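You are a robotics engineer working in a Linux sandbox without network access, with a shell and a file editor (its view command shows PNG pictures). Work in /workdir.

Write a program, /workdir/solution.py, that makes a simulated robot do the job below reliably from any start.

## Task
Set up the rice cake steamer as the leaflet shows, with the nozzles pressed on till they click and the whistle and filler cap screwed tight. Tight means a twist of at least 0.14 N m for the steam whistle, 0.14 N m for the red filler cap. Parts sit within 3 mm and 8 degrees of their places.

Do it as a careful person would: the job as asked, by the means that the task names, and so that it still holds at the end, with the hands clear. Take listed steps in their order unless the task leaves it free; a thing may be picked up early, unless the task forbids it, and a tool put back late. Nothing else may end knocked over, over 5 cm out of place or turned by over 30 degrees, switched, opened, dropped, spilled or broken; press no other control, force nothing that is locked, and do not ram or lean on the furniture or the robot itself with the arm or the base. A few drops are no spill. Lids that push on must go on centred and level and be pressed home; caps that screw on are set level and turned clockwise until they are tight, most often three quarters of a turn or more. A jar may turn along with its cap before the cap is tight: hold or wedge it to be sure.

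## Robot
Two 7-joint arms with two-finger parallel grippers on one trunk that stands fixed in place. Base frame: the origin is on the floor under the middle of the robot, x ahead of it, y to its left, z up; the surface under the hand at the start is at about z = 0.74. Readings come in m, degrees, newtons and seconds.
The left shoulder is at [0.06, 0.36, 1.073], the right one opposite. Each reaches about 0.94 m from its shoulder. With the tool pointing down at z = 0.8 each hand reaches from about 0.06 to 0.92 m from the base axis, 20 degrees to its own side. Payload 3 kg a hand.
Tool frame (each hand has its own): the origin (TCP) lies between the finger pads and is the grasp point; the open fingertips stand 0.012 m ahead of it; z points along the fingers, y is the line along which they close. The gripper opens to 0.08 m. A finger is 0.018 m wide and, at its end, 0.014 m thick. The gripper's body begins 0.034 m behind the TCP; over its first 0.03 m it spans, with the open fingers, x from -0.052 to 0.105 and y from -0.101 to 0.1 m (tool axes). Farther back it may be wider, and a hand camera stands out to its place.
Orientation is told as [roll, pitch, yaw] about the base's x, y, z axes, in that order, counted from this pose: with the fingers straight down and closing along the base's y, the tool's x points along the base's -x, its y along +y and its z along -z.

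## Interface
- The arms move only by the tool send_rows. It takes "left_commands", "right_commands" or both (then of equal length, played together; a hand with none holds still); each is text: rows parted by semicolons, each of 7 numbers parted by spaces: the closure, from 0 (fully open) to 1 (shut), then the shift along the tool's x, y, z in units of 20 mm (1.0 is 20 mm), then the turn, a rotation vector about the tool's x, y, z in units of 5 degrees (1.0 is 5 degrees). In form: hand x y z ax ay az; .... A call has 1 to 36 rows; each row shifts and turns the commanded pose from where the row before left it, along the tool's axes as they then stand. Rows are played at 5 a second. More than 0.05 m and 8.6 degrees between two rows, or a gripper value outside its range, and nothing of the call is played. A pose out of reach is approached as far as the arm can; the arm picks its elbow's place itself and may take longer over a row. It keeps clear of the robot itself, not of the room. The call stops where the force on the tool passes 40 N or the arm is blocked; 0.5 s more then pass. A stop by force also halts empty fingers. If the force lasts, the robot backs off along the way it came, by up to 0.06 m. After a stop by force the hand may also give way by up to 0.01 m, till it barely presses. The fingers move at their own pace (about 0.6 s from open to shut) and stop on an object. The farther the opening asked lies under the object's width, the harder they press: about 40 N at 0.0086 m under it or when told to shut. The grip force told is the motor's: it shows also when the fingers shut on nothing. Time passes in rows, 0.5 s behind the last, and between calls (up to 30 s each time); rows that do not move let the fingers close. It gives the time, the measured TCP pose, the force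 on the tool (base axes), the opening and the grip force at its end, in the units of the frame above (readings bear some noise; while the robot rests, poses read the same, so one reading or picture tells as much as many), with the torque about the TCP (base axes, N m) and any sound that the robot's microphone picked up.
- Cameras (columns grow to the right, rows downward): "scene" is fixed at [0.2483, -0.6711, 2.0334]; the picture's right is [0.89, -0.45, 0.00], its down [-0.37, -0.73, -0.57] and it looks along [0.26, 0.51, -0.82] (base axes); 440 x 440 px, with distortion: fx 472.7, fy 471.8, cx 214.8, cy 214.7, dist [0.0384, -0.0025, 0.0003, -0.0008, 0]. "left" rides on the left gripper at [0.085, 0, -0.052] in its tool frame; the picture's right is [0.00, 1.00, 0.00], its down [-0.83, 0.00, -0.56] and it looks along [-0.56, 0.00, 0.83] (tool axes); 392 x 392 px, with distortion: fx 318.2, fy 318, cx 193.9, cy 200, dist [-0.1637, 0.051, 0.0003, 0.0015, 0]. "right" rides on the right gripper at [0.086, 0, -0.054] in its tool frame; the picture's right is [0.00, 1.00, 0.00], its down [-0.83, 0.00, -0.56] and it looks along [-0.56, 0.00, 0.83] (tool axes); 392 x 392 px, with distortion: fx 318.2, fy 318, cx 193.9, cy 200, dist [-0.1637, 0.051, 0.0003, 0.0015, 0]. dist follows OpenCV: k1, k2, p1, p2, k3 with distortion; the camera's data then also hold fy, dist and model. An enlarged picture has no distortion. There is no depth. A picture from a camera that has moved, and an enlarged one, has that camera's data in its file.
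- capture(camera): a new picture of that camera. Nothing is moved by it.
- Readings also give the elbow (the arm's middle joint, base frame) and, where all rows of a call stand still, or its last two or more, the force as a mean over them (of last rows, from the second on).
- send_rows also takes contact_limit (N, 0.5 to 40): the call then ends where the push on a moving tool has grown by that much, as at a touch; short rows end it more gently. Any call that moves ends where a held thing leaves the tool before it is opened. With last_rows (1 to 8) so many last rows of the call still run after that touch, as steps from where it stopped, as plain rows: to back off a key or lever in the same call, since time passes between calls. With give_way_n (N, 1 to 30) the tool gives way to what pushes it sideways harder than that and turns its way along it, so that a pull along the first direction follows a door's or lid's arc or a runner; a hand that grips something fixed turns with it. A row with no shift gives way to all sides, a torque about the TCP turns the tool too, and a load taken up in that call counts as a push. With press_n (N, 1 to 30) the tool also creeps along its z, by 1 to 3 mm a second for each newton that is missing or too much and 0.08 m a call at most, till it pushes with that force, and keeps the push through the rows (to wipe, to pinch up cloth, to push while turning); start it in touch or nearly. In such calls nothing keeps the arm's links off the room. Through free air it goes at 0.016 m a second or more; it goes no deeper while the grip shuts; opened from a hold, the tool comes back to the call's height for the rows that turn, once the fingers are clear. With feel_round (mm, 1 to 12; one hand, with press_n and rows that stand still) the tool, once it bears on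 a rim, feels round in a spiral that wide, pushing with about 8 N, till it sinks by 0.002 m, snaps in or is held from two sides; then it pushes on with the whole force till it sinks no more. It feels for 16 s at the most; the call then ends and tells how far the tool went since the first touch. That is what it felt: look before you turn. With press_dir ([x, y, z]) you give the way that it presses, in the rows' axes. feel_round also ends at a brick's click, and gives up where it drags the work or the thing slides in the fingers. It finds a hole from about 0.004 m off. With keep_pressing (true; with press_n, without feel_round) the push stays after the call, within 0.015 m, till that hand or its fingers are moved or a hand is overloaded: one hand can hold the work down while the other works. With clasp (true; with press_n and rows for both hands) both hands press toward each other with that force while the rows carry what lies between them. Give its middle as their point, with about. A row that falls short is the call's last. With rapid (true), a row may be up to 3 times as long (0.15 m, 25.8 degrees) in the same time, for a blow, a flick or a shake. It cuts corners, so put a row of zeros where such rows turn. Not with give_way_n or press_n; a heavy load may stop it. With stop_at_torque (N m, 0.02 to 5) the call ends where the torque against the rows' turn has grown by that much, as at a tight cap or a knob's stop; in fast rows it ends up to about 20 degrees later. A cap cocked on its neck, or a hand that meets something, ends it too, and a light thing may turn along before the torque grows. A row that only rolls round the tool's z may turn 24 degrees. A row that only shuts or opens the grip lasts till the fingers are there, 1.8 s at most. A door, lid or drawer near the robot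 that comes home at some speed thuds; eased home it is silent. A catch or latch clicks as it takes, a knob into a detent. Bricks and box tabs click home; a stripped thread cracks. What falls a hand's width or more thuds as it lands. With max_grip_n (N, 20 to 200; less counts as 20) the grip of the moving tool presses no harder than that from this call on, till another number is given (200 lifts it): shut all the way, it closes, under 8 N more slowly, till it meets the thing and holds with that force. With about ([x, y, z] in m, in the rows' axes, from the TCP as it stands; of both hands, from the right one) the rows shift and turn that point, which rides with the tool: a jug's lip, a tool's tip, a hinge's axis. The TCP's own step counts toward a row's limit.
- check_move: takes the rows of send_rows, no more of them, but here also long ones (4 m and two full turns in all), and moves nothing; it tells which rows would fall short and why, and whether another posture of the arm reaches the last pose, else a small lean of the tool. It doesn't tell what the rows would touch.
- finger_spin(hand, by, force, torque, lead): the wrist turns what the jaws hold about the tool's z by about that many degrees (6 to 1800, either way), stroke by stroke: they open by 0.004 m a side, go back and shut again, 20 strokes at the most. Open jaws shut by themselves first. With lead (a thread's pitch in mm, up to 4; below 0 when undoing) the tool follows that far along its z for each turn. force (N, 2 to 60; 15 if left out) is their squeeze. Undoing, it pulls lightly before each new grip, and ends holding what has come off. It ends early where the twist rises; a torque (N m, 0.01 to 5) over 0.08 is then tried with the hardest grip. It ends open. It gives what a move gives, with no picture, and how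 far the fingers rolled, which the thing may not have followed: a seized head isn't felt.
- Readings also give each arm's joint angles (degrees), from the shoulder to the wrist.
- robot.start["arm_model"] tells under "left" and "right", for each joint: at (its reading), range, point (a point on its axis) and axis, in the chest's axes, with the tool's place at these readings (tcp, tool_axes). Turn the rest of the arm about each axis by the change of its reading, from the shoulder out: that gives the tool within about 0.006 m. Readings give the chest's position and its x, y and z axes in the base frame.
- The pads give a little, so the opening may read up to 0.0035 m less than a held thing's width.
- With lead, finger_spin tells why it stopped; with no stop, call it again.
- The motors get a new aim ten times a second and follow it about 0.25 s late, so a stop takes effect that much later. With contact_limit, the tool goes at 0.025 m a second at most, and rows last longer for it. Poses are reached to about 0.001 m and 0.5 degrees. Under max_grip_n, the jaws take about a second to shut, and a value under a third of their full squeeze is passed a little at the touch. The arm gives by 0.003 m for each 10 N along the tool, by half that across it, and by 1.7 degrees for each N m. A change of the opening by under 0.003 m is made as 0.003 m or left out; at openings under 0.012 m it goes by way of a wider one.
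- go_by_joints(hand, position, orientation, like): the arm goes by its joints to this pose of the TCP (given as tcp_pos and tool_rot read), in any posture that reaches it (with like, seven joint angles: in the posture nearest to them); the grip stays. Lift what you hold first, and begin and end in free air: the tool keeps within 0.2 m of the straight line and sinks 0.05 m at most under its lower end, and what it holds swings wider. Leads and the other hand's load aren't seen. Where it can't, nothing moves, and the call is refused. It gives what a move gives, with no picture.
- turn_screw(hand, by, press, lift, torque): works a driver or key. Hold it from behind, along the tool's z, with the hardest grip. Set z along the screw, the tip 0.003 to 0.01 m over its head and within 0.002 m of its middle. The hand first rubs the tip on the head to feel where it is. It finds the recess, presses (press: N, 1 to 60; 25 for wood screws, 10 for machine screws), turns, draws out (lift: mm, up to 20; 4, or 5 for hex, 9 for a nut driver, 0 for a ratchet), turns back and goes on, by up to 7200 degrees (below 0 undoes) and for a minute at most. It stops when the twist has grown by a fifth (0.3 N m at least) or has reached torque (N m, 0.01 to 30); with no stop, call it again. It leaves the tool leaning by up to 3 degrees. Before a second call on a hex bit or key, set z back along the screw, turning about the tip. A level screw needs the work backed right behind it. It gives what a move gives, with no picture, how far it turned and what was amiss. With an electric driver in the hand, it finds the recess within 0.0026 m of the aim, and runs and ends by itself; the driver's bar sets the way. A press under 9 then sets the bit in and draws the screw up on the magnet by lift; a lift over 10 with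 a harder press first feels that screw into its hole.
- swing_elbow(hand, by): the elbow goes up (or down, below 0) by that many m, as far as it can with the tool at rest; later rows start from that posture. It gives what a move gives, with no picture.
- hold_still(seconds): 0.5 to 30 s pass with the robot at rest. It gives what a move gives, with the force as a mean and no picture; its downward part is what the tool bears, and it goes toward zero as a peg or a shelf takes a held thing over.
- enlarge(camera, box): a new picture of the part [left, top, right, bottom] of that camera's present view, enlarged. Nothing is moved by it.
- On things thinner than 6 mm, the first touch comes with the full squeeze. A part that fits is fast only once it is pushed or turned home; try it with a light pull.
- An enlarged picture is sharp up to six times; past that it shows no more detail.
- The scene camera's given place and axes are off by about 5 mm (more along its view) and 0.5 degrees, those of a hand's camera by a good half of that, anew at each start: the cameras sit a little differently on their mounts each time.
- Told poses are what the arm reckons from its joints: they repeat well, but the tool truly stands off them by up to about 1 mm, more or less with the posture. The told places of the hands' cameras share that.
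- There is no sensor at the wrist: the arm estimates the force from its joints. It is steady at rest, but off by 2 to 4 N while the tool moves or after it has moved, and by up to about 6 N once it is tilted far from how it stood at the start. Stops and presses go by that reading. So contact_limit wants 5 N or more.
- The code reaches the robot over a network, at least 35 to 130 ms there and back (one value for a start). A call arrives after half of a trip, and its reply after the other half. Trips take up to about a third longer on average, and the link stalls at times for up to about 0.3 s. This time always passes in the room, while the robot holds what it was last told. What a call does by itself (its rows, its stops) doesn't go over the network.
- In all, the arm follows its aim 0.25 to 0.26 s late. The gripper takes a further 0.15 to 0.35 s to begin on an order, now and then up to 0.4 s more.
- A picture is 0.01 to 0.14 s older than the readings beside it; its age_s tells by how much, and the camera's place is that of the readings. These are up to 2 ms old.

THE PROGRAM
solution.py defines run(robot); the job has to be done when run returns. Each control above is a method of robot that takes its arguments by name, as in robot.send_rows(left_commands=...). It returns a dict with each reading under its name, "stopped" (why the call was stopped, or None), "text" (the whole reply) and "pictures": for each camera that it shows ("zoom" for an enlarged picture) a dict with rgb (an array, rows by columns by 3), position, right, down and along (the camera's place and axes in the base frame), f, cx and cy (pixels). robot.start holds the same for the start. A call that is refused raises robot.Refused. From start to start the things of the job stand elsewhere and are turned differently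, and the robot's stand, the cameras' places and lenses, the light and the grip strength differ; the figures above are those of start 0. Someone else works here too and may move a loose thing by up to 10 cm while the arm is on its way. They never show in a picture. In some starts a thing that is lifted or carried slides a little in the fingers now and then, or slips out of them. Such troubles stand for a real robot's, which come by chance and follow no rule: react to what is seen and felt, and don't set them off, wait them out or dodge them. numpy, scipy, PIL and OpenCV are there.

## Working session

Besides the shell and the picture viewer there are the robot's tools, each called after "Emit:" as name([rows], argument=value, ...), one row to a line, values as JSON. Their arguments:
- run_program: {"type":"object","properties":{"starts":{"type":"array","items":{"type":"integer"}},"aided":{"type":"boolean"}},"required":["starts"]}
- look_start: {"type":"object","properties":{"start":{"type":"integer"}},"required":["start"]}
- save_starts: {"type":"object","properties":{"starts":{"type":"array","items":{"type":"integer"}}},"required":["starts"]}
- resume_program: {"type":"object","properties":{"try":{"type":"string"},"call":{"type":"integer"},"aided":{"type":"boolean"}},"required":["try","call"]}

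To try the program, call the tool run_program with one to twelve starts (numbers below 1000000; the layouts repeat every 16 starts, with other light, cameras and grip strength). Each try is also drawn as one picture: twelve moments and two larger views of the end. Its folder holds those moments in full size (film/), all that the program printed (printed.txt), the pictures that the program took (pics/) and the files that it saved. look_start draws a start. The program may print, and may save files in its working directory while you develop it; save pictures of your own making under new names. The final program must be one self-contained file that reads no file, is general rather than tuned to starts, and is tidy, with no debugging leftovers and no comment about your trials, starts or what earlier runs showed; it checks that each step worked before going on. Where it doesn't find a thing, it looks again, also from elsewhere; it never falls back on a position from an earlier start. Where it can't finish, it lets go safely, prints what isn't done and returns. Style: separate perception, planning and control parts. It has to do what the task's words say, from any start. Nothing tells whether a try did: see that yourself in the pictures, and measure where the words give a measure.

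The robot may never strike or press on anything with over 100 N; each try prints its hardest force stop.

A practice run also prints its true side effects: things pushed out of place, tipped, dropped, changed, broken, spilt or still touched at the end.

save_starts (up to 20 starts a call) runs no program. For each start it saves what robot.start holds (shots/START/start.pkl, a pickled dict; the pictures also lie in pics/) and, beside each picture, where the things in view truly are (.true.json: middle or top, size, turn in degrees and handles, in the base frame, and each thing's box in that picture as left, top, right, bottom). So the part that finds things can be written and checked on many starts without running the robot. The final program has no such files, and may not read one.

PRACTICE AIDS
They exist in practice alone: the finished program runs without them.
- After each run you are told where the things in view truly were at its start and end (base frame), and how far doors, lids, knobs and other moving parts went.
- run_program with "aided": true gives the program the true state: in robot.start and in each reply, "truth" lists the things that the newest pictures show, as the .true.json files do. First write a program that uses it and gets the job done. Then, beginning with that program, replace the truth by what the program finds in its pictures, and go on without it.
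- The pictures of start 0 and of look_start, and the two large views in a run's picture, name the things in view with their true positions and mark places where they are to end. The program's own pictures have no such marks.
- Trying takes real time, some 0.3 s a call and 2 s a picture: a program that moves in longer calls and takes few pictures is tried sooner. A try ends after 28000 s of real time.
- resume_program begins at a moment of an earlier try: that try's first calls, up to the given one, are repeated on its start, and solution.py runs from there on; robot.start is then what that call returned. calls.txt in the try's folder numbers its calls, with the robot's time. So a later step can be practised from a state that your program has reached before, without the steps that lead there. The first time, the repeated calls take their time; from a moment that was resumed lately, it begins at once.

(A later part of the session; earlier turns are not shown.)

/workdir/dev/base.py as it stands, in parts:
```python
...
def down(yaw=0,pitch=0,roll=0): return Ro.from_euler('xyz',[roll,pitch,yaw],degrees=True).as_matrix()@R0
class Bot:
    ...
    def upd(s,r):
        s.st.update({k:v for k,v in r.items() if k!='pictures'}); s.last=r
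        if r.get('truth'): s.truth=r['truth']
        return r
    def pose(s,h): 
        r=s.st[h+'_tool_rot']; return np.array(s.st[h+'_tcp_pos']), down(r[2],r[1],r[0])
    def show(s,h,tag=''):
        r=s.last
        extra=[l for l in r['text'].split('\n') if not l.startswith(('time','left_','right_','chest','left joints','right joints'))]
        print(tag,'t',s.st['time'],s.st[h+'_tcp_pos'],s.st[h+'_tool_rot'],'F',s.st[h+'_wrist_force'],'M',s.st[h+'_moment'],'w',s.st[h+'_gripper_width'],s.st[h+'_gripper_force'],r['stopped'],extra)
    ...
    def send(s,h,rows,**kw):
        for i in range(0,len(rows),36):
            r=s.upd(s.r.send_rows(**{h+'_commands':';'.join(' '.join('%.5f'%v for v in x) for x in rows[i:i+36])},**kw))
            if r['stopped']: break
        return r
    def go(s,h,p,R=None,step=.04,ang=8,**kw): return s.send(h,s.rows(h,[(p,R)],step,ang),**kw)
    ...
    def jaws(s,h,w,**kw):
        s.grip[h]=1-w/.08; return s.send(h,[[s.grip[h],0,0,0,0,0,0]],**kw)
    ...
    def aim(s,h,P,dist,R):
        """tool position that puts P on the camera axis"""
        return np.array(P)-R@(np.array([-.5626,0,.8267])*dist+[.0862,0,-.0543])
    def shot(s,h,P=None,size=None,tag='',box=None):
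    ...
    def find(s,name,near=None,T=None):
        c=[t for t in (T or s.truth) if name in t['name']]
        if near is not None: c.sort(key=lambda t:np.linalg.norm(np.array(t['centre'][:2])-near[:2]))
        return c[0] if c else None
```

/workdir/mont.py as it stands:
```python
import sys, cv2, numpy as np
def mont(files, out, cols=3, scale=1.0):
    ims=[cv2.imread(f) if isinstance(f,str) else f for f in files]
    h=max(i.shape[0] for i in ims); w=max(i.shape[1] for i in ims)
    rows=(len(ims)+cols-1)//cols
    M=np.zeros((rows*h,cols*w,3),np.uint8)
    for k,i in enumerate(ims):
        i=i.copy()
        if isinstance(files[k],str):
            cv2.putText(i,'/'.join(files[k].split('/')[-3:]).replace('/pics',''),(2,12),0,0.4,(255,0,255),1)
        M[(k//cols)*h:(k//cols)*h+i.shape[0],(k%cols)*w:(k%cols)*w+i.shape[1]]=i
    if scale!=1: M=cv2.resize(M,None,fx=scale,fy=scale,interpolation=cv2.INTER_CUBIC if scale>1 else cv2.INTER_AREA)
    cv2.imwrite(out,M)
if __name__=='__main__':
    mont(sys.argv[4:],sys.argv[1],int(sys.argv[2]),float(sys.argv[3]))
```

View /workdir/tmp/a.png

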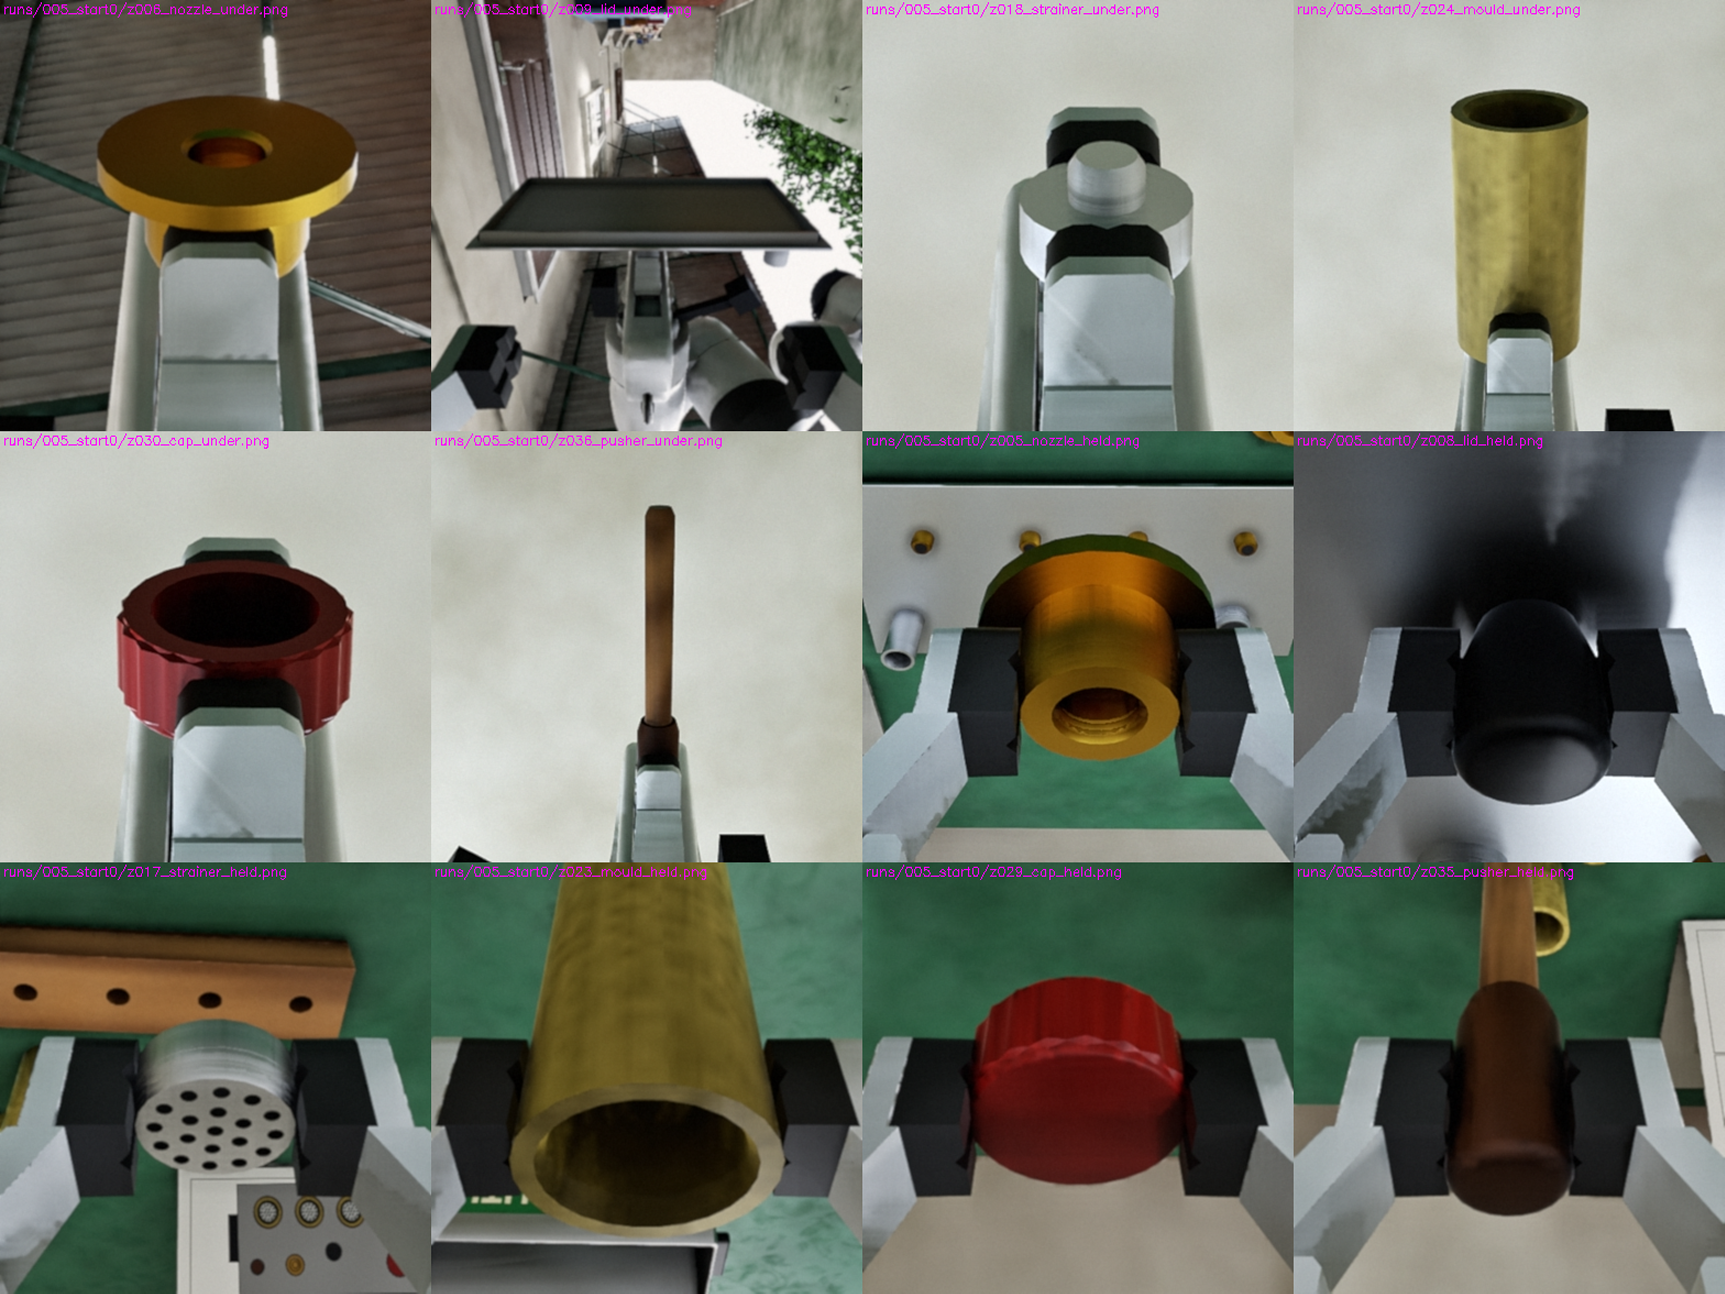

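View /workdir/tmp/b.png

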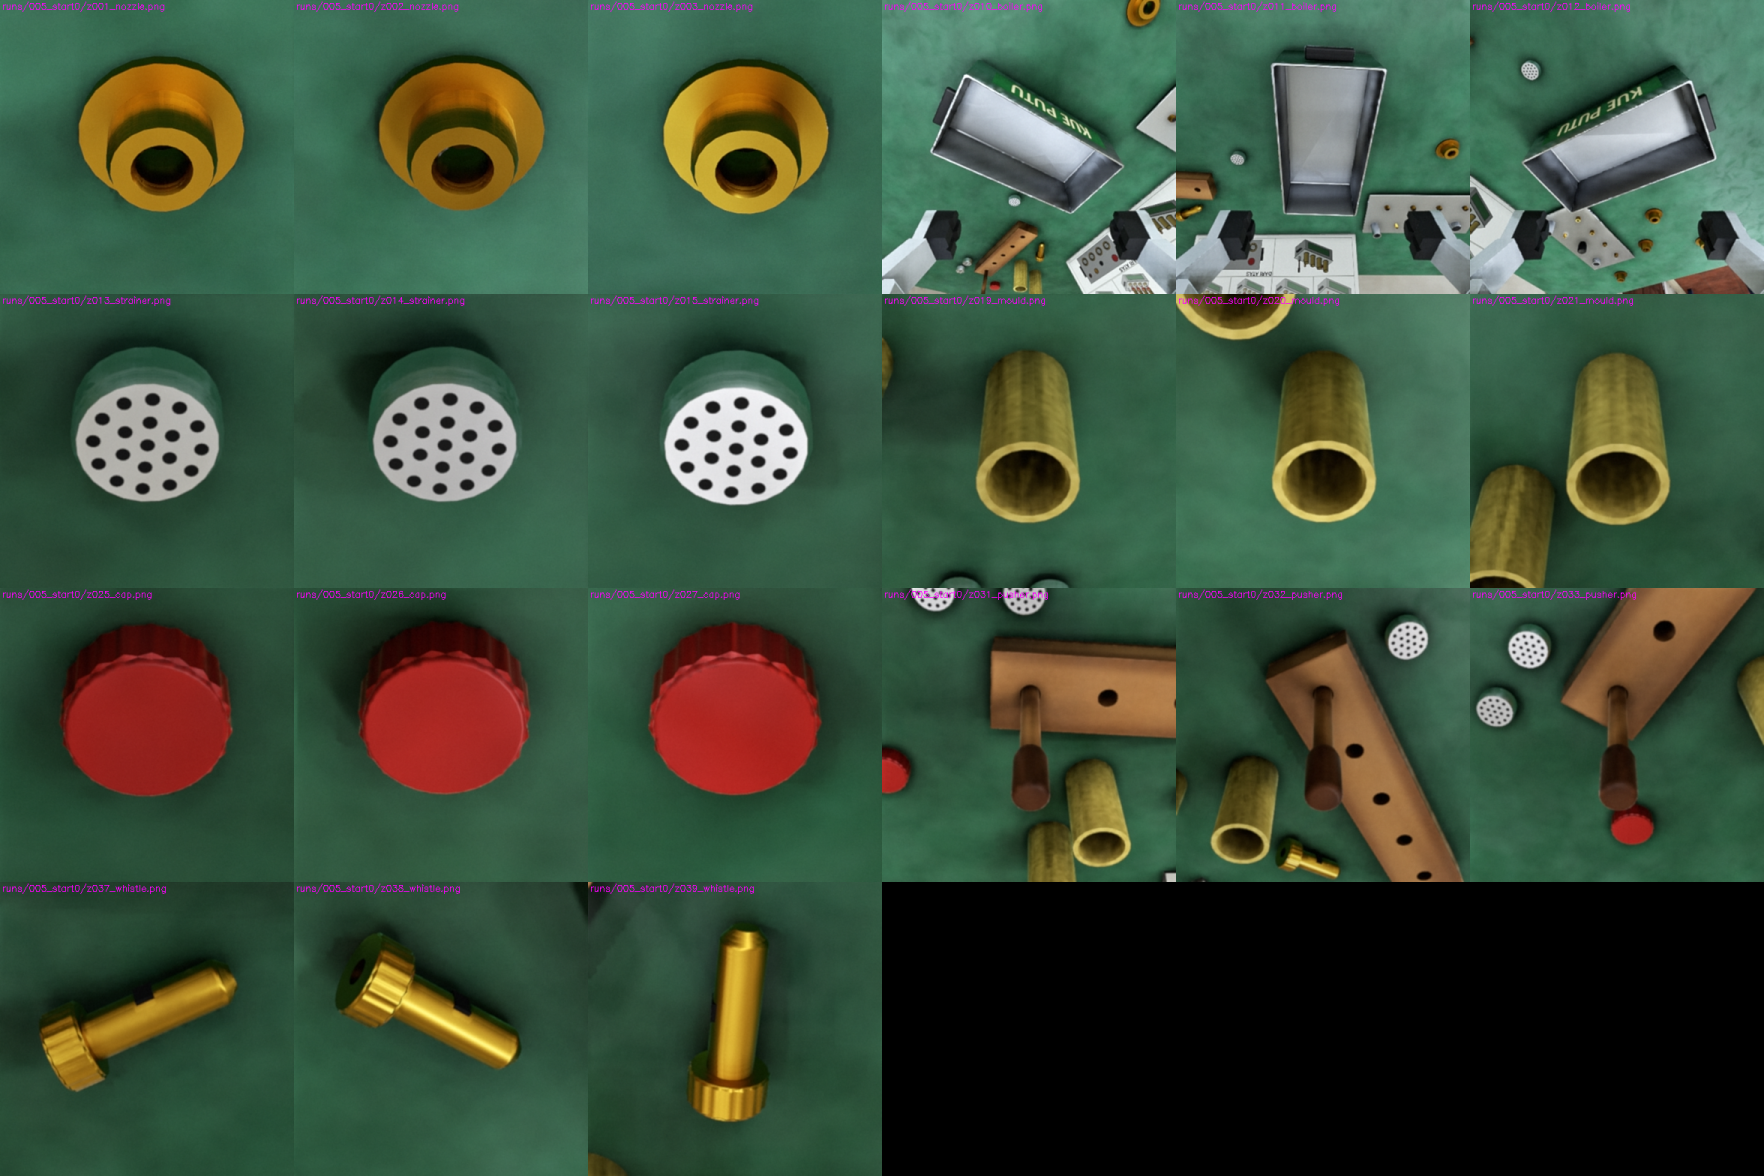

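```bash
cd /workdir; cat > solution.py <<'EOF'
import sys; sys.path.insert(0,'/workdir/dev')
from base import *
def run(robot):
    b=Bot(robot); h='left'
    P=np.array([.6,.25,.95]); R=down(10)
    def e(tag):
        p,r=b.pose(h); print(tag,np.round((p-P)*1000,1),np.round(Ro.from_matrix(r@R.T).as_rotvec(degrees=True),1),b.st[h+'_wrist_force'],b.st[h+'_joint angles'][:3])
    b.go(h,P,R); e('go')
    for i in range(3): b.send(h,[[0]*7]); e('zero')
    b.upd(robot.hold_still(seconds=1)); e('hold')
    for i in range(8): b.go(h,P,R); e('corr')
    for i in range(6): b.go(h,P); e('corrpos')
    for i in range(5): b.send(h,[[0,0,.01,0,0,0,0]]); e('y+.2')
    for i in range(3): b.send(h,[[0,0,0,.25,0,0,0]]*2); P[2]-=.01; e('z10')
    b.send(h,[[0,0,0,.25,0,0,0]]*2+[[0]*7]*8); P[2]-=.01; e('z10+wait')
    b.send(h,[[0,0,0,.25,0,0,0]]*2,contact_limit=8); P[2]-=.01; e('z10 cl')
    b.send(h,[[0,0,0,.05,0,0,0]]*10); P[2]-=.01; e('z10 slow')
    b.send(h,[[0,0,0,.05,0,0,0]]*10); P[2]-=.01; e('z10 slow')
    b.send('right',[[0,0,0,.05,0,0,0]]*10); e('other')
    r=robot.check_move(left_commands='0 -20 0 0 0 0 0; 0 20 0 0 0 0 0; 0 0 0 0 0 0 -30'); print({k:v for k,v in r.items() if k!='truth'})
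    r=robot.check_move(left_commands='0 -2 0 0 0 0 0'); print({k:v for k,v in r.items() if k!='truth'})
    t=b.st['time']; b.upd(robot.go_by_joints(hand=h,position=[.55,.4,1.0],orientation=[0,0,170])); b.show(h,'gbj %.1f'%t); print(b.st[h+'_joint angles'])
    b.upd(robot.go_by_joints(hand=h,position=[.6,-.0,1.0],orientation=[0,0,20])); b.show(h,'gbj'); print(b.st[h+'_joint angles'])
EOF
```

```text
(no output)
```

Emit:
run_program(starts=[4], aided=true)

```text
start 4: the program ran to its end; ended at 47 s after 36 calls; force stops 0; side effects: none; picture: runs/006_start4/film.png
truly, at the start (base frame, m): steamer boiler middle [0.519, -0.042, 0.782], turned 158.0 degrees; steamer lid middle [0.845, 0.401, 0.76], turned -65.0 degrees; cake strainer middle [0.628, -0.512, 0.748], turned -72.0 degrees; bamboo mould middle [0.753, -0.116, 0.776], turned -173.0 degrees; cake strainer middle [0.731, -0.424, 0.748], turned -89.0 degrees; bamboo mould middle [0.553, -0.41, 0.776], turned -59.0 degrees; cake strainer middle [0.853, -0.298, 0.748], turned -95.0 degrees; bamboo mould middle [0.762, -0.48, 0.776], turned -153.0 degrees; cake strainer middle [0.746, -0.202, 0.748], turned 6.0 degrees; bamboo mould middle [0.531, -0.275, 0.776], turned -80.0 degrees; cake pusher middle [0.654, -0.408, 0.803], turned -94.0 degrees; steam nozzle middle [0.797, 0.023, 0.749], turned -29.0 degrees; steam nozzle middle [0.67, 0.226, 0.749], turned -175.0 degrees; steam nozzle middle [0.591, 0.421, 0.749], turned -9.0 degrees; steam nozzle middle [0.41, 0.29, 0.749], turned 45.0 degrees; steam whistle middle [0.465, -0.192, 0.75], turned -177.0 degrees
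truly, at the end (base frame, m): steamer boiler middle [0.519, -0.042, 0.782], turned 158.0 degrees; steamer lid middle [0.845, 0.401, 0.76], turned -65.0 degrees; cake strainer middle [0.628, -0.512, 0.748], turned -72.0 degrees; bamboo mould middle [0.753, -0.116, 0.776], turned -173.0 degrees; cake strainer middle [0.731, -0.424, 0.748], turned -89.0 degrees; bamboo mould middle [0.553, -0.41, 0.776], turned -59.0 degrees; cake strainer middle [0.853, -0.298, 0.748], turned -95.0 degrees; bamboo mould middle [0.762, -0.48, 0.776], turned -153.0 degrees; cake strainer middle [0.746, -0.202, 0.748], turned 6.0 degrees; bamboo mould middle [0.531, -0.275, 0.776], turned -80.0 degrees; cake pusher middle [0.654, -0.408, 0.803], turned -94.0 degrees; steam nozzle middle [0.797, 0.023, 0.749], turned -29.0 degrees; steam nozzle middle [0.67, 0.226, 0.749], turned -175.0 degrees; steam nozzle middle [0.591, 0.421, 0.749], turned -9.0 degrees; steam nozzle middle [0.41, 0.29, 0.749], turned 45.0 degrees; steam whistle middle [0.465, -0.192, 0.75], turned -177.0 degrees
 1.7, 0.7] [12.9, 9.5, -1.3]
corr [-0.1  0.1 -0.7] [ 0.3 -0.   0.1] [0.4, 1.1, 1.2] [12.8, 9.6, -1.3]
corr [0.2 0.3 0.2] [-0.2 -0.2  0.1] [0.3, 1.4, 1.0] [12.7, 9.4, -1.2]
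corr [0.4 0.3 0.2] [-0.3  0.2 -0.4] [0.7, 1.7, 0.5] [12.5, 9.6, -1.1]
corr [-0.5 -1.1  0.1] [ 0.3 -0.   0.1] [1.0, 1.4, 0.0] [12.9, 9.5, -1.2]
corrpos [ 0.4  0.8 -0.1] [ 0.3 -0.   0.1] [1.2, 1.1, 0.3] [12.8, 9.6, -1.3]
corrpos [-0.3 -0.5 -0.1] [ 0.3 -0.   0.1] [1.6, 1.4, -0.3] [12.9, 9.5, -1.2]
corrpos [0.3 1.1 0. ] [ 0.3 -0.   0.1] [1.7, 1.1, -0.1] [12.8, 9.6, -1.3]
corrpos [-0.2 -0.6  0. ] [ 0.3 -0.   0.1] [1.7, 1.5, -0.2] [12.9, 9.5, -1.2]
corrpos [-0.2 -0.5  0.1] [ 0.3 -0.   0.1] [1.8, 1.4, -0.2] [12.8, 9.5, -1.2]
corrpos [0.4 0.9 0.2] [ 0.3 -0.   0.1] [1.3, 0.5, -0.2] [12.7, 9.6, -1.3]
y+.2 [0.4 0.9 0.2] [ 0.3 -0.   0.1] [1.4, 0.7, -0.1] [12.8, 9.6, -1.3]
y+.2 [0.4 0.9 0.2] [ 0.3 -0.   0.1] [1.3, 0.7, -0.1] [12.8, 9.6, -1.3]
y+.2 [0.4 0.9 0.2] [ 0.3 -0.   0.1] [1.2, 0.6, -0.2] [12.8, 9.6, -1.3]
y+.2 [0.4 0.9 0.2] [ 0.3 -0.   0.1] [1.3, 0.6, -0.2] [12.8, 9.6, -1.3]
y+.2 [-0.1  1.8  0. ] [ 0.3 -0.   0.1] [0.5, 0.5, 0.3] [12.7, 9.5, -1.3]
z10 [ 0.   2.1 -0.2] [ 0.3 -0.   0.1] [-0.6, 1.6, 1.3] [12.7, 10.5, -1.3]
z10 [0.  1.8 0. ] [0.3 0.1 0.1] [-0.8, 1.0, 1.3] [12.7, 11.5, -1.3]
z10 [-0.5  1.4  0. ] [ 0.3 -0.   0.1] [-0.9, -0.5, 0.9] [12.7, 12.5, -1.2]
z10+wait [0.2 1.5 0.3] [ 0.3 -0.   0.1] [1.7, -0.2, 1.3] [12.6, 13.7, -1.2]
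z10 cl [ 0.1  1.6 -0.1] [0.3 0.1 0.1] [1.9, -0.9, 1.0] [12.6, 14.8, -1.2]
z10 slow [-0.4  1.8 -0.3] [ 0.3 -0.   0.1] [3.1, -0.2, 0.0] [12.6, 15.9, -1.2]
z10 slow [0.  1.7 0.2] [ 0.3 -0.   0.1] [1.7, 0.7, 0.0] [12.6, 17.1, -1.2]
other [0.  1.7 0.2] [ 0.3 -0.   0.1] [1.8, 0.7, 0.1] [12.6, 17.1, -1.2]
{'stopped': None, 'text': 'left hand would fall short: row 1, 2, 3 (row 1: the arm is stretched; short by 0.131 m and 0.0 degrees; another posture of the arm reaches the last pose)', 'left hand would fall short': 'row 1, 2, 3 (row 1: the arm is stretched; short by 0.131 m and 0.0 degrees; another posture of the arm reaches the last pose)', 'pictures': {}}
{'stopped': None, 'text': 'every row is in reach', 'every row is in reach': '', 'pictures': {}}
gbj 35.8 t 41.1 [0.5495, 0.3999, 0.9995] [0.1, 0.1, 170.1] F [1.4, -0.4, 0.2] M [0.05, -0.04, 0.03] w 0.08 0.0 None []
[81.6, -36.1, -81.2, 132.4, -41.4, 61.3, -164.6]
gbj t 46.6 [0.5997, -0.0, 1.0001] [0.2, -0.2, 19.8] F [-0.3, 1.8, 0.2] M [-0.19, -0.15, -0.08] w 0.08 0.1 None []
[72.9, 28.4, -45.6, 99.8, 22.4, 61.4, 39.7]
```

```bash
cd /workdir; head -22 runs/006_start4/printed.txt
```

```text
go [ 0.1 -0.1  0.5] [-0.1  0.1  0. ] [0.5, 0.3, 1.1] [12.7, 9.6, -1.2]
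zero [ 0.2 -0.1  0.5] [-0.1  0.1  0. ] [0.4, 0.2, 1.2] [12.7, 9.6, -1.2]
zero [ 0.2 -0.1  0.5] [-0.1  0.1  0. ] [0.5, 0.2, 1.3] [12.7, 9.6, -1.2]
zero [ 0.1 -0.1  0.5] [-0.1  0.1  0. ] [0.4, 0.2, 1.3] [12.7, 9.6, -1.2]
hold [ 0.2 -0.1  0.5] [-0.1  0.1  0. ] [0.4, 0.3, 1.1] [12.7, 9.6, -1.2]
corr [-0.2  0.  -0.7] [ 0.1 -0.3  0. ] [0.3, 0.2, 1.1] [12.8, 9.5, -1.2]
corr [-0.1 -0.1  0.3] [-0.1  0.1  0. ] [-0.1, 0.9, 0.4] [12.7, 9.5, -1.2]
corr [-0.1 -0.1  0.3] [-0.1  0.2  0. ] [0.0, 1.0, 0.3] [12.7, 9.6, -1.2]
corr [0.  0.  0.3] [ 0.3 -0.   0.1] [0.7, 1.7, 0.7] [12.9, 9.5, -1.3]
corr [-0.1  0.1 -0.7] [ 0.3 -0.   0.1] [0.4, 1.1, 1.2] [12.8, 9.6, -1.3]
corr [0.2 0.3 0.2] [-0.2 -0.2  0.1] [0.3, 1.4, 1.0] [12.7, 9.4, -1.2]
corr [0.4 0.3 0.2] [-0.3  0.2 -0.4] [0.7, 1.7, 0.5] [12.5, 9.6, -1.1]
corr [-0.5 -1.1  0.1] [ 0.3 -0.   0.1] [1.0, 1.4, 0.0] [12.9, 9.5, -1.2]
corrpos [ 0.4  0.8 -0.1] [ 0.3 -0.   0.1] [1.2, 1.1, 0.3] [12.8, 9.6, -1.3]
corrpos [-0.3 -0.5 -0.1] [ 0.3 -0.   0.1] [1.6, 1.4, -0.3] [12.9, 9.5, -1.2]
corrpos [0.3 1.1 0. ] [ 0.3 -0.   0.1] [1.7, 1.1, -0.1] [12.8, 9.6, -1.3]
corrpos [-0.2 -0.6  0. ] [ 0.3 -0.   0.1] [1.7, 1.5, -0.2] [12.9, 9.5, -1.2]
corrpos [-0.2 -0.5  0.1] [ 0.3 -0.   0.1] [1.8, 1.4, -0.2] [12.8, 9.5, -1.2]
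corrpos [0.4 0.9 0.2] [ 0.3 -0.   0.1] [1.3, 0.5, -0.2] [12.7, 9.6, -1.3]
y+.2 [0.4 0.9 0.2] [ 0.3 -0.   0.1] [1.4, 0.7, -0.1] [12.8, 9.6, -1.3]
y+.2 [0.4 0.9 0.2] [ 0.3 -0.   0.1] [1.3, 0.7, -0.1] [12.8, 9.6, -1.3]
y+.2 [0.4 0.9 0.2] [ 0.3 -0.   0.1] [1.2, 0.6, -0.2] [12.8, 9.6, -1.3]
```

```bash
cd /workdir; cat > t2.py <<'EOF'
import pickle, glob, numpy as np
from scipy.spatial.transform import Rotation as Ro
np.set_printoptions(precision=3,suppress=True,linewidth=160)
for h in('left','right'):
    A=[]
    for f in sorted(glob.glob('runs/00[45]_start0/z*.pkl')):
        z=pickle.load(open(f,'rb'))
        if z['hand']!=h: continue
        p,R=z['tcp']; C=np.array([z['right'],z['down'],z['along']]).T
        A.append([*(R.T@(z['position']-p)*1000),*Ro.from_matrix(R.T@C@np.array([[0,1,0],[-1,0,0],[0,0,1]])).as_rotvec(degrees=True)])
    A=np.array(A); print(h,len(A),A.mean(0),A.std(0))
print({k:v for k,v in z.items() if k not in('rgb','truth','state')})
A=[]
for s in range(16):
    d=pickle.load(open(f'shots/{s}/start.pkl','rb'))
    for h in ('left','right'):
        R=Ro.from_euler('xyz',d[h+'_tool_rot'],degrees=True).as_matrix()@np.diag([-1,1,-1]); p=d['pictures'][h]
        A.append(R.T@(p['position']-d[h+'_tcp_pos'])*1000)
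print(np.round(np.array(A).T,1))
import cv2
from mont import mont
ims=[cv2.resize(cv2.imread(f'runs/004_start0/{n}.png'),None,fx=2,fy=2,interpolation=cv2.INTER_CUBIC) for n in('z003_f0','z002_f30')]
ims=[np.uint8(255*(i/255.)**.6) for i in ims]
mont(ims,'tmp/a.png',2,1)
for n in ('z003_f0','z002_f30','z006_f0'):
    z=pickle.load(open(f'runs/004_start0/{n}.pkl','rb')); print(z['f'],z['cx'],z['cy'],z['box'])
EOF
python3 t2.py
```

```text
left 24 [ 84.734  -0.123 -52.122   0.039 -34.232  -0.019] [0.203 0.243 0.199 0.077 0.051 0.071]
right 34 [ 86.198  -0.344 -54.458   0.003 -34.226  -0.024] [0.347 0.312 0.268 0.072 0.058 0.06 ]
{'position': array([ 0.679, -0.01 ,  0.957]), 'right': array([ 0.866,  0.501, -0.002]), 'down': array([ 0.415, -0.715,  0.563]), 'along': array([ 0.281, -0.488, -0.826]), 'f': 1080.7, 'cx': 193.8, 'cy': 196.2, 'age_s': 0.032, 'hand': 'right', 'box': [137.50998669033962, 142.9488265629843, 251.59749718311102, 257.03633705575567], 'tag': 'whistle', 'tcp': (array([ 0.722, -0.085,  0.903]), array([[-0.498,  0.867, -0.002],
       [ 0.867,  0.498, -0.001],
       [ 0.   , -0.002, -1.   ]]))}
[[ 84.7  86.1  86.4  86.5  86.2  86.2  86.3  86.2  86.2  86.2  86.4  86.8  86.3  85.9  85.8  85.8  86.1  85.7  86.3  86.7  86.2  86.3  86.1  87.2  86.1  85.6
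   86.6  86.5  86.4  86.8  86.2  86.3]
 [ -0.4  -0.5  -0.2   0.2   0.   -0.4  -0.2  -0.6   0.3   0.5   0.1   0.   -0.4  -0.8   0.1  -0.1  -0.1  -0.4   0.3  -0.3  -0.3  -0.9   0.1  -0.1  -0.3  -0.2
   -0.1  -0.4  -0.1  -0.2   0.3   0.9]
 [-52.  -54.5 -54.2 -54.5 -53.9 -54.3 -54.1 -54.3 -54.5 -54.3 -54.1 -54.5 -54.3 -54.4 -54.3 -54.5 -54.4 -54.5 -54.3 -54.3 -54.2 -54.4 -54.2 -54.5 -54.  -54.4
  -54.3 -54.4 -54.  -54.5 -54.2 -54.2]]
813.0 190.9 -133.4 [126, 252, 266, 392]
578.2 192.5 14.9 [96, 192, 296, 392]
813.0 190.9 -133.4 [126, 252, 266, 392]
```

View /workdir/tmp/a.png

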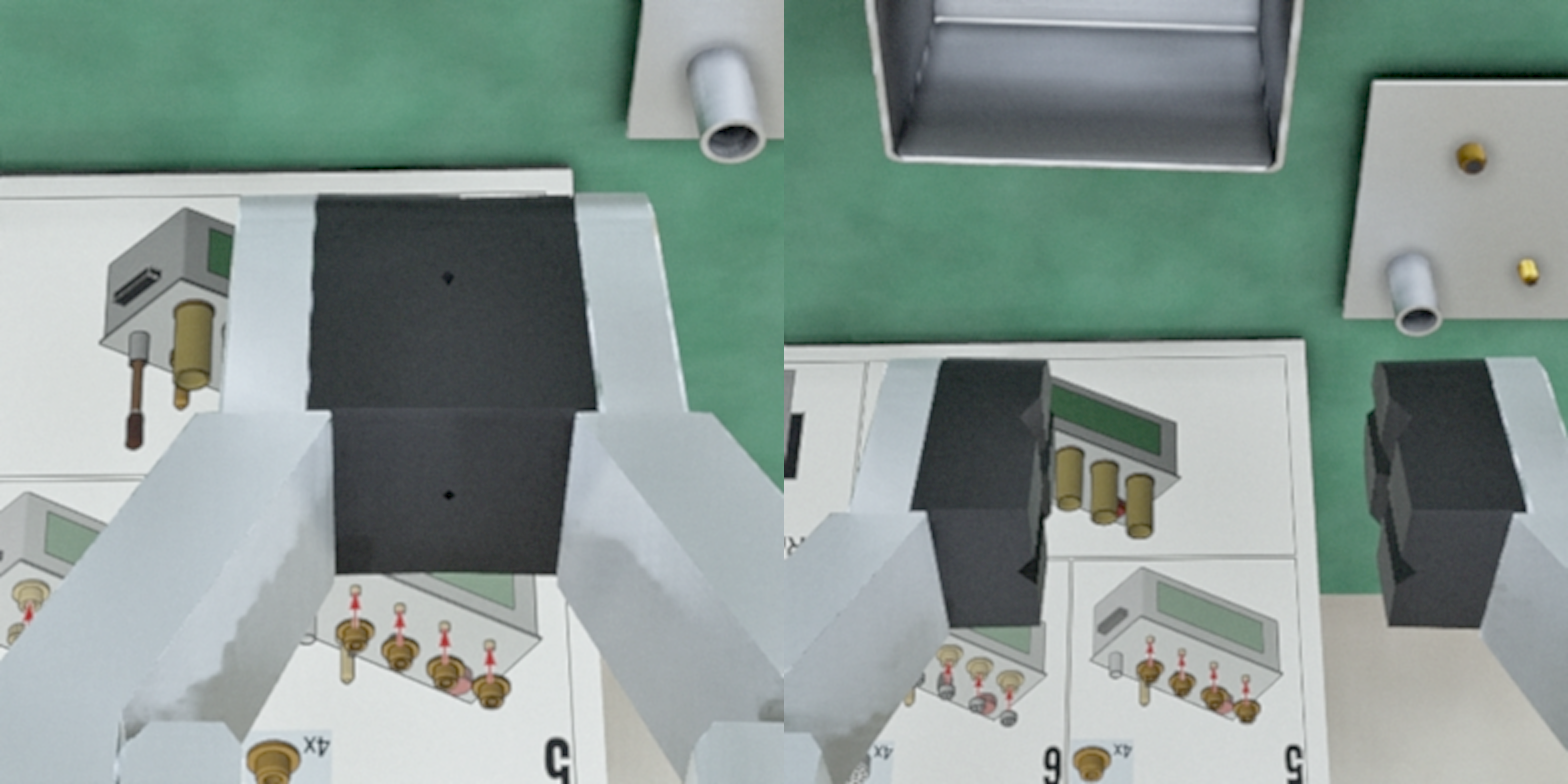

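```bash
mkdir -p /workdir/src; cd /workdir; cat > solution.py <<'EOF'
import sys; sys.path.insert(0,'/workdir/dev')
from base import *
def run(robot):
    b=Bot(robot); T=robot.start['truth']; t0=time.time()
    park={'left':[.36,.5,1.1],'right':[.36,-.45,1.1]}
    for h in park: b.go(h,park[h],down(0))
    for h,name,near in(('left','nozzle',[.5,.4]),('right','strainer',[.5,-.25])):
        sg=1 if h=='left' else -1
        for x,y,pitch in((.48,.48,30),(.48,.16,30),(.66,.16,15),(.68,.48,15)):
            b.go(h,[x,y*sg+.04,1.17],down(0,pitch)); b.shot(h,tag='survey')
            if 'reach' in b.last['text']: b.show(h)
        P=np.array(b.find(name,near,T=T)['centre']); P[2]=.758
        for yaw,pitch,d in((0,0,.45),(0,0,.25),(50,0,.25),(100,0,.25),(-50,0,.25),(-100,0,.25),(0,-12,.28),(0,25,.25)):
            R=down(yaw*-sg-15*sg,pitch); b.go(h,b.aim(h,P,d,R),R); b.shot(h,P,.06,tag='cal_'+name)
            if 'reach' in b.last['text']: b.show(h)
        b.go(h,park[h],down(0))
        for w in(.08,.05,.02):
            b.jaws(h,w); u=318*(w/2+.005)/.09
            for s in(-1,1): b.shot(h,box=[max(0,194+s*u*.93-60),262,min(392,194+s*u*.93+60),382],tag='fing')
        b.jaws(h,.08)
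    b.go('left',[.5,.2,1.1],down(0))
    P=np.array([.5,.2,1.15])
    R=down(90,-55.8); b.go('right',b.aim('right',P,.55,R),R)
    for yaw in(0,-90):
        b.go('left',[.5,.2,1.1],down(yaw)); b.shot('right',P+[0,0,.06],.45,tag='hand'); b.shot('right',P,.24,tag='hand')
    b.shot('scene',box=[0,0,440,440],tag='scene')
    print('real',time.time()-t0)
EOF
cat > src/00_head.py <<'EOF'
"""Sets up the rice cake steamer as its leaflet shows.

The order is: lid on the boiler, filler cap, whistle, four nozzles, four strainers, four moulds, pusher.

The file has five parts: models (what the things look like), perception (where they are), planning
(how a hand can take and set them), control (moving the arms) and the job that ties these together.
Poses are 4 x 4 matrices in the base frame, lengths are metres and angles degrees unless noted.
"""
import itertools
from dataclasses import dataclass, field

import cv2
import numpy as np
from scipy.spatial.transform import Rotation

MM = 0.001
X, Y, Z = np.eye(3)


def shift(x=0.0, y=0.0, z=0.0):
    pose = np.eye(4)
    pose[:3, 3] = x, y, z
    return pose


def turn(axis, degrees):
    pose = np.eye(4)
    pose[:3, :3] = Rotation.from_rotvec(np.radians(degrees) * np.asarray(axis, float)).as_matrix()
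    return pose


def inverse(pose):
    return np.linalg.inv(pose)


def transform(pose, points):
    return np.asarray(points) @ pose[:3, :3].T + pose[:3, 3]


def length(vectors):
    return np.linalg.norm(vectors, axis=-1)


def unit(vectors):
    return vectors / np.maximum(length(vectors), 1e-12)[..., None]


def heading(vector):
    return np.degrees(np.arctan2(vector[1], vector[0]))


def angle_between(a, b):
    return np.degrees(np.arccos(np.clip(np.dot(unit(a), unit(b)), -1, 1)))


def wrap(degrees):
    return (degrees + 180) % 360 - 180


def nudged(pose, change):
    """The pose shifted by change[:3] and turned about its own origin by the rotation vector change[3:]."""
    result = pose.copy()
    result[:3, :3] = Rotation.from_rotvec(change[3:]).as_matrix() @ pose[:3, :3]
    result[:3, 3] += change[:3]
    return result


def difference(pose, start):
    """The change that nudges start onto pose."""
    spin = Rotation.from_matrix(pose[:3, :3] @ start[:3, :3].T).as_rotvec()
    return np.r_[pose[:3, 3] - start[:3, 3], spin]
EOF
```

```text
(no output)
```

Emit:
run_program(starts=[0,4,9,6], aided=true)

```text
start 0: the program ran to its end; ended at 89 s after 81 calls; force stops 0; side effects: none; picture: runs/007_start0/film.png
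truly, at the start (base frame, m): steamer boiler middle [0.535, 0.176, 0.782], turned -2.0 degrees; steamer lid middle [0.755, 0.415, 0.76], turned -90.0 degrees; cake strainer middle [0.495, -0.131, 0.748], turned -65.0 degrees; bamboo mould middle [0.811, -0.265, 0.776], turned -147.0 degrees; cake strainer middle [0.592, -0.286, 0.748], turned 9.0 degrees; bamboo mould middle [0.456, -0.299, 0.776], turned -53.0 degrees; cake strainer middle [0.591, 0.013, 0.748], turned -149.0 degrees; bamboo mould middle [0.442, -0.379, 0.776], turned -153.0 degrees; cake strainer middle [0.59, -0.338, 0.748], turned 70.0 degrees; bamboo mould middle [0.743, -0.235, 0.776], turned -5.0 degrees; cake pusher middle [0.653, -0.283, 0.803], turned -93.0 degrees; steam nozzle middle [0.572, 0.415, 0.749], turned -160.0 degrees; steam nozzle middle [0.783, 0.63, 0.749], turned 122.0 degrees; steam nozzle middle [0.641, 0.516, 0.749], turned 113.0 degrees; steam whistle middle [0.75, -0.132, 0.75], turned 114.0 degrees; red filler cap middle [0.73, -0.393, 0.747], turned -40.0 degrees
truly, at the end (base frame, m): steamer boiler middle [0.535, 0.176, 0.782], turned -2.0 degrees; steamer lid middle [0.755, 0.415, 0.76], turned -90.0 degrees; bamboo mould middle [0.811, -0.265, 0.776], turned -147.0 degrees; bamboo mould middle [0.456, -0.299, 0.776], turned -53.0 degrees; cake strainer middle [0.591, 0.013, 0.748], turned -149.0 degrees; bamboo mould middle [0.442, -0.379, 0.776], turned -153.0 degrees; bamboo mould middle [0.743, -0.235, 0.776], turned -5.0 degrees; steam nozzle middle [0.572, 0.415, 0.749], turned -160.0 degrees; steam nozzle middle [0.783, 0.63, 0.749], turned 122.0 degrees; steam nozzle middle [0.641, 0.516, 0.749], turned 113.0 degrees; steam nozzle middle [0.499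, 0.581, 0.749], turned -122.0 degrees; steam whistle middle [0.75, -0.132, 0.75], turned 114.0 degrees; red filler cap middle [0.73, -0.393, 0.747], turned -40.0 degrees
real 122.74076652526855

start 4: the program ran to its end; ended at 97 s after 81 calls; force stops 0; side effects: none; picture: runs/007_start4/film.png
truly, at the start (base frame, m): steamer boiler middle [0.519, -0.042, 0.782], turned 158.0 degrees; steamer lid middle [0.845, 0.401, 0.76], turned -65.0 degrees; cake strainer middle [0.628, -0.512, 0.748], turned -72.0 degrees; bamboo mould middle [0.753, -0.116, 0.776], turned -173.0 degrees; cake strainer middle [0.731, -0.424, 0.748], turned -89.0 degrees; bamboo mould middle [0.553, -0.41, 0.776], turned -59.0 degrees; cake strainer middle [0.853, -0.298, 0.748], turned -95.0 degrees; bamboo mould middle [0.762, -0.48, 0.776], turned -153.0 degrees; cake strainer middle [0.746, -0.202, 0.748], turned 6.0 degrees; bamboo mould middle [0.531, -0.275, 0.776], turned -80.0 degrees; cake pusher middle [0.654, -0.408, 0.803], turned -94.0 degrees; steam nozzle middle [0.797, 0.023, 0.749], turned -29.0 degrees; steam nozzle middle [0.67, 0.226, 0.749], turned -175.0 degrees; steam nozzle middle [0.591, 0.421, 0.749], turned -9.0 degrees; steam nozzle middle [0.41, 0.29, 0.749], turned 45.0 degrees; steam whistle middle [0.465, -0.192, 0.75], turned -177.0 degrees
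truly, at the end (base frame, m): steamer boiler middle [0.519, -0.042, 0.782], turned 158.0 degrees; steamer lid middle [0.845, 0.401, 0.76], turned -65.0 degrees; bamboo mould middle [0.753, -0.116, 0.776], turned -173.0 degrees; bamboo mould middle [0.553, -0.41, 0.776], turned -59.0 degrees; cake strainer middle [0.853, -0.298, 0.748], turned -95.0 degrees; cake strainer middle [0.746, -0.202, 0.748], turned 6.0 degrees; bamboo mould middle [0.531, -0.275, 0.776], turned -80.0 degrees; steam nozzle middle [0.797, 0.023, 0.749], turned -29.0 degrees; steam nozzle middle [0.67, 0.226, 0.749], turned -175.0 degrees; steam nozzle middle [0.591, 0.421, 0.749], turned -9.0 degrees; steam nozzle middle [0.41, 0.29, 0.749], turned 45.0 degrees; steam whistle middle [0.465, -0.192, 0.75], turned -177.0 degrees; red filler cap middle [0.369, -0.333, 0.747], turned 135.0 degrees
 t 76.2 [0.754, -0.2008, 0.9189] [0.2, 23.0, 14.8] F [-0.7, 0.5, 1.8] M [0.02, -0.12, 0.09] w 0.08 0.1 None ['right hand out of reach, approached as far as the arm can: row 5 (row 5: the arm is stretched; short by 0.006 m and 2.0 degrees)']
real 130.75003242492676

start 9: the program ran to its end; ended at 94 s after 81 calls; force stops 0; side effects: none; picture: runs/007_start9/film.png
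truly, at the start (base frame, m): steamer boiler middle [0.556, 0.111, 0.782], turned -175.0 degrees; steamer lid middle [0.738, 0.423, 0.76], turned 76.0 degrees; cake strainer middle [0.587, -0.452, 0.748], turned 12.0 degrees; bamboo mould middle [0.519, -0.339, 0.776], turned 168.0 degrees; cake strainer middle [0.602, -0.166, 0.748], turned -77.0 degrees; bamboo mould middle [0.844, -0.397, 0.776], turned -7.0 degrees; cake strainer middle [0.771, -0.244, 0.748], turned -40.0 degrees; bamboo mould middle [0.339, -0.121, 0.776], turned 39.0 degrees; cake strainer middle [0.683, -0.426, 0.748], turned -165.0 degrees; bamboo mould middle [0.817, -0.314, 0.776], turned -108.0 degrees; cake pusher middle [0.665, -0.36, 0.803], turned -101.0 degrees; steam nozzle middle [0.589, 0.346, 0.749], turned 135.0 degrees; steam nozzle middle [0.509, 0.236, 0.749], turned -124.0 degrees; steam nozzle middle [0.432, 0.44, 0.749], turned -51.0 degrees; steam nozzle middle [0.515, 0.341, 0.749], turned 5.0 degrees; steam whistle middle [0.482, -0.06, 0.75], turned 48.0 degrees
truly, at the end (base frame, m): steamer boiler middle [0.556, 0.111, 0.782], turned -175.0 degrees; steamer lid middle [0.738, 0.423, 0.76], turned 76.0 degrees; bamboo mould middle [0.519, -0.339, 0.776], turned 168.0 degrees; cake strainer middle [0.602, -0.166, 0.748], turned -77.0 degrees; cake strainer middle [0.771, -0.244, 0.748], turned -40.0 degrees; bamboo mould middle [0.339, -0.121, 0.776], turned 39.0 degrees; bamboo mould middle [0.817, -0.314, 0.776], turned -108.0 degrees; cake pusher middle [0.665, -0.36, 0.803], turned -101.0 degrees; steam nozzle middle [0.589, 0.346, 0.749], turned 135.0 degrees; steam nozzle middle [0.509, 0.236, 0.749], turned -124.0 degrees; steam nozzle middle [0.432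, 0.44, 0.749], turned -51.0 degrees; steam nozzle middle [0.515, 0.341, 0.749], turned 5.0 degrees; steam whistle middle [0.482, -0.06, 0.75], turned 48.0 degrees; red filler cap middle [0.758, -0.08, 0.747], turned 166.0 degrees
real 129.5651786327362

start 6: the program ran to its end; ended at 86 s after 81 calls; force stops 0; side effects: none; picture: runs/007_start6/film.png
truly, at the start (base frame, m): steamer boiler middle [0.497, 0.022, 0.782], turned -2.0 degrees; steamer lid middle [0.763, 0.305, 0.76], turned -88.0 degrees; cake strainer middle [0.763, -0.184, 0.749], turned -143.0 degrees; bamboo mould middle [0.529, -0.188, 0.776], turned -25.0 degrees; cake strainer middle [0.536, -0.334, 0.748], turned 163.0 degrees; bamboo mould middle [0.576, -0.269, 0.776], turned -172.0 degrees; cake strainer middle [0.534, -0.387, 0.748], turned 80.0 degrees; bamboo mould middle [0.541, -0.116, 0.776], turned -167.0 degrees; cake strainer middle [0.718, -0.412, 0.748], turned 174.0 degrees; bamboo mould middle [0.53, -0.473, 0.776], turned 17.0 degrees; cake pusher middle [0.67, -0.365, 0.803], turned -90.0 degrees; steam nozzle middle [0.765, 0.089, 0.749], turned 7.0 degrees; steam nozzle middle [0.606, 0.239, 0.749], turned -16.0 degrees; steam nozzle middle [0.453, 0.214, 0.749], turned 3.0 degrees; steam nozzle middle [0.58, 0.497, 0.749], turned -63.0 degrees; steam whistle middle [0.787, -0.244, 0.75], turned 161.0 degrees
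truly, at the end (base frame, m): steamer boiler middle [0.497, 0.022, 0.782], turned -2.0 degrees; steamer lid middle [0.763, 0.305, 0.76], turned -88.0 degrees; cake strainer middle [0.763, -0.184, 0.749], turned -143.0 degrees; bamboo mould middle [0.529, -0.188, 0.776], turned -25.0 degrees; cake strainer middle [0.536, -0.334, 0.748], turned 163.0 degrees; bamboo mould middle [0.576, -0.269, 0.776], turned -172.0 degrees; cake strainer middle [0.534, -0.387, 0.748], turned 80.0 degrees; bamboo mould middle [0.541, -0.116, 0.776], turned -167.0 degrees; cake strainer middle [0.718, -0.412, 0.748], turned 174.0 degrees; bamboo mould middle [0.53, -0.473, 0.776], turned 17.0 degrees; cake pusher middle [0.67, -0.365, 0.803], turned -90.0 degrees; steam nozzle middle [0.765, 0.089, 0.749], turned 7.0 degrees; steam nozzle middle [0.606, 0.239, 0.749], turned -16.0 degrees; steam nozzle middle [0.453, 0.214, 0.749], turned 3.0 degrees; steam nozzle middle [0.58, 0.497, 0.749], turned -63.0 degrees; steam whistle middle [0.787, -0.244, 0.75], turned 161.0 degrees
real 121.07638955116272
```

```bash
cd /workdir; stat -c '%y %n' runs/007_*/z001*.pkl runs/007_*/film.png; python3 mont.py tmp/a.png 4 1 runs/007_start4/z*_survey.png runs/007_start4/z*_hand.png; python3 -c "
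import pickle,glob
for f in sorted(glob.glob('runs/007_start4/z*_hand.pkl')):
    z=pickle.load(open(f,'rb')); print(z['f'],z['cx'],z['cy'],z['position'],z['along'])"
```

```text
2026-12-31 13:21:28.818451919 +0000 runs/007_start0/z001_survey.pkl
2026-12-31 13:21:30.266217754 +0000 runs/007_start4/z001_survey.pkl
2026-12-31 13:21:28.035161219 +0000 runs/007_start6/z001_survey.pkl
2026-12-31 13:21:27.498127734 +0000 runs/007_start9/z001_survey.pkl
1970-01-01 00:00:00.000000000 +0000 runs/007_start0/film.png
1970-01-01 00:00:00.000000000 +0000 runs/007_start4/film.png
1970-01-01 00:00:00.000000000 +0000 runs/007_start6/film.png
1970-01-01 00:00:00.000000000 +0000 runs/007_start9/film.png
447.3 197.3 141.8 [ 0.4993 -0.3507  1.1512] [-0.002   1.     -0.0018]
885.8 197.3 196.7 [ 0.4994 -0.3507  1.1511] [-0.002   1.     -0.0018]
447.3 197.5 141.9 [ 0.4995 -0.3507  1.1511] [-0.002   1.     -0.0017]
885.8 197.4 196.7 [ 0.4995 -0.3508  1.1511] [-0.002   1.     -0.0017]
```

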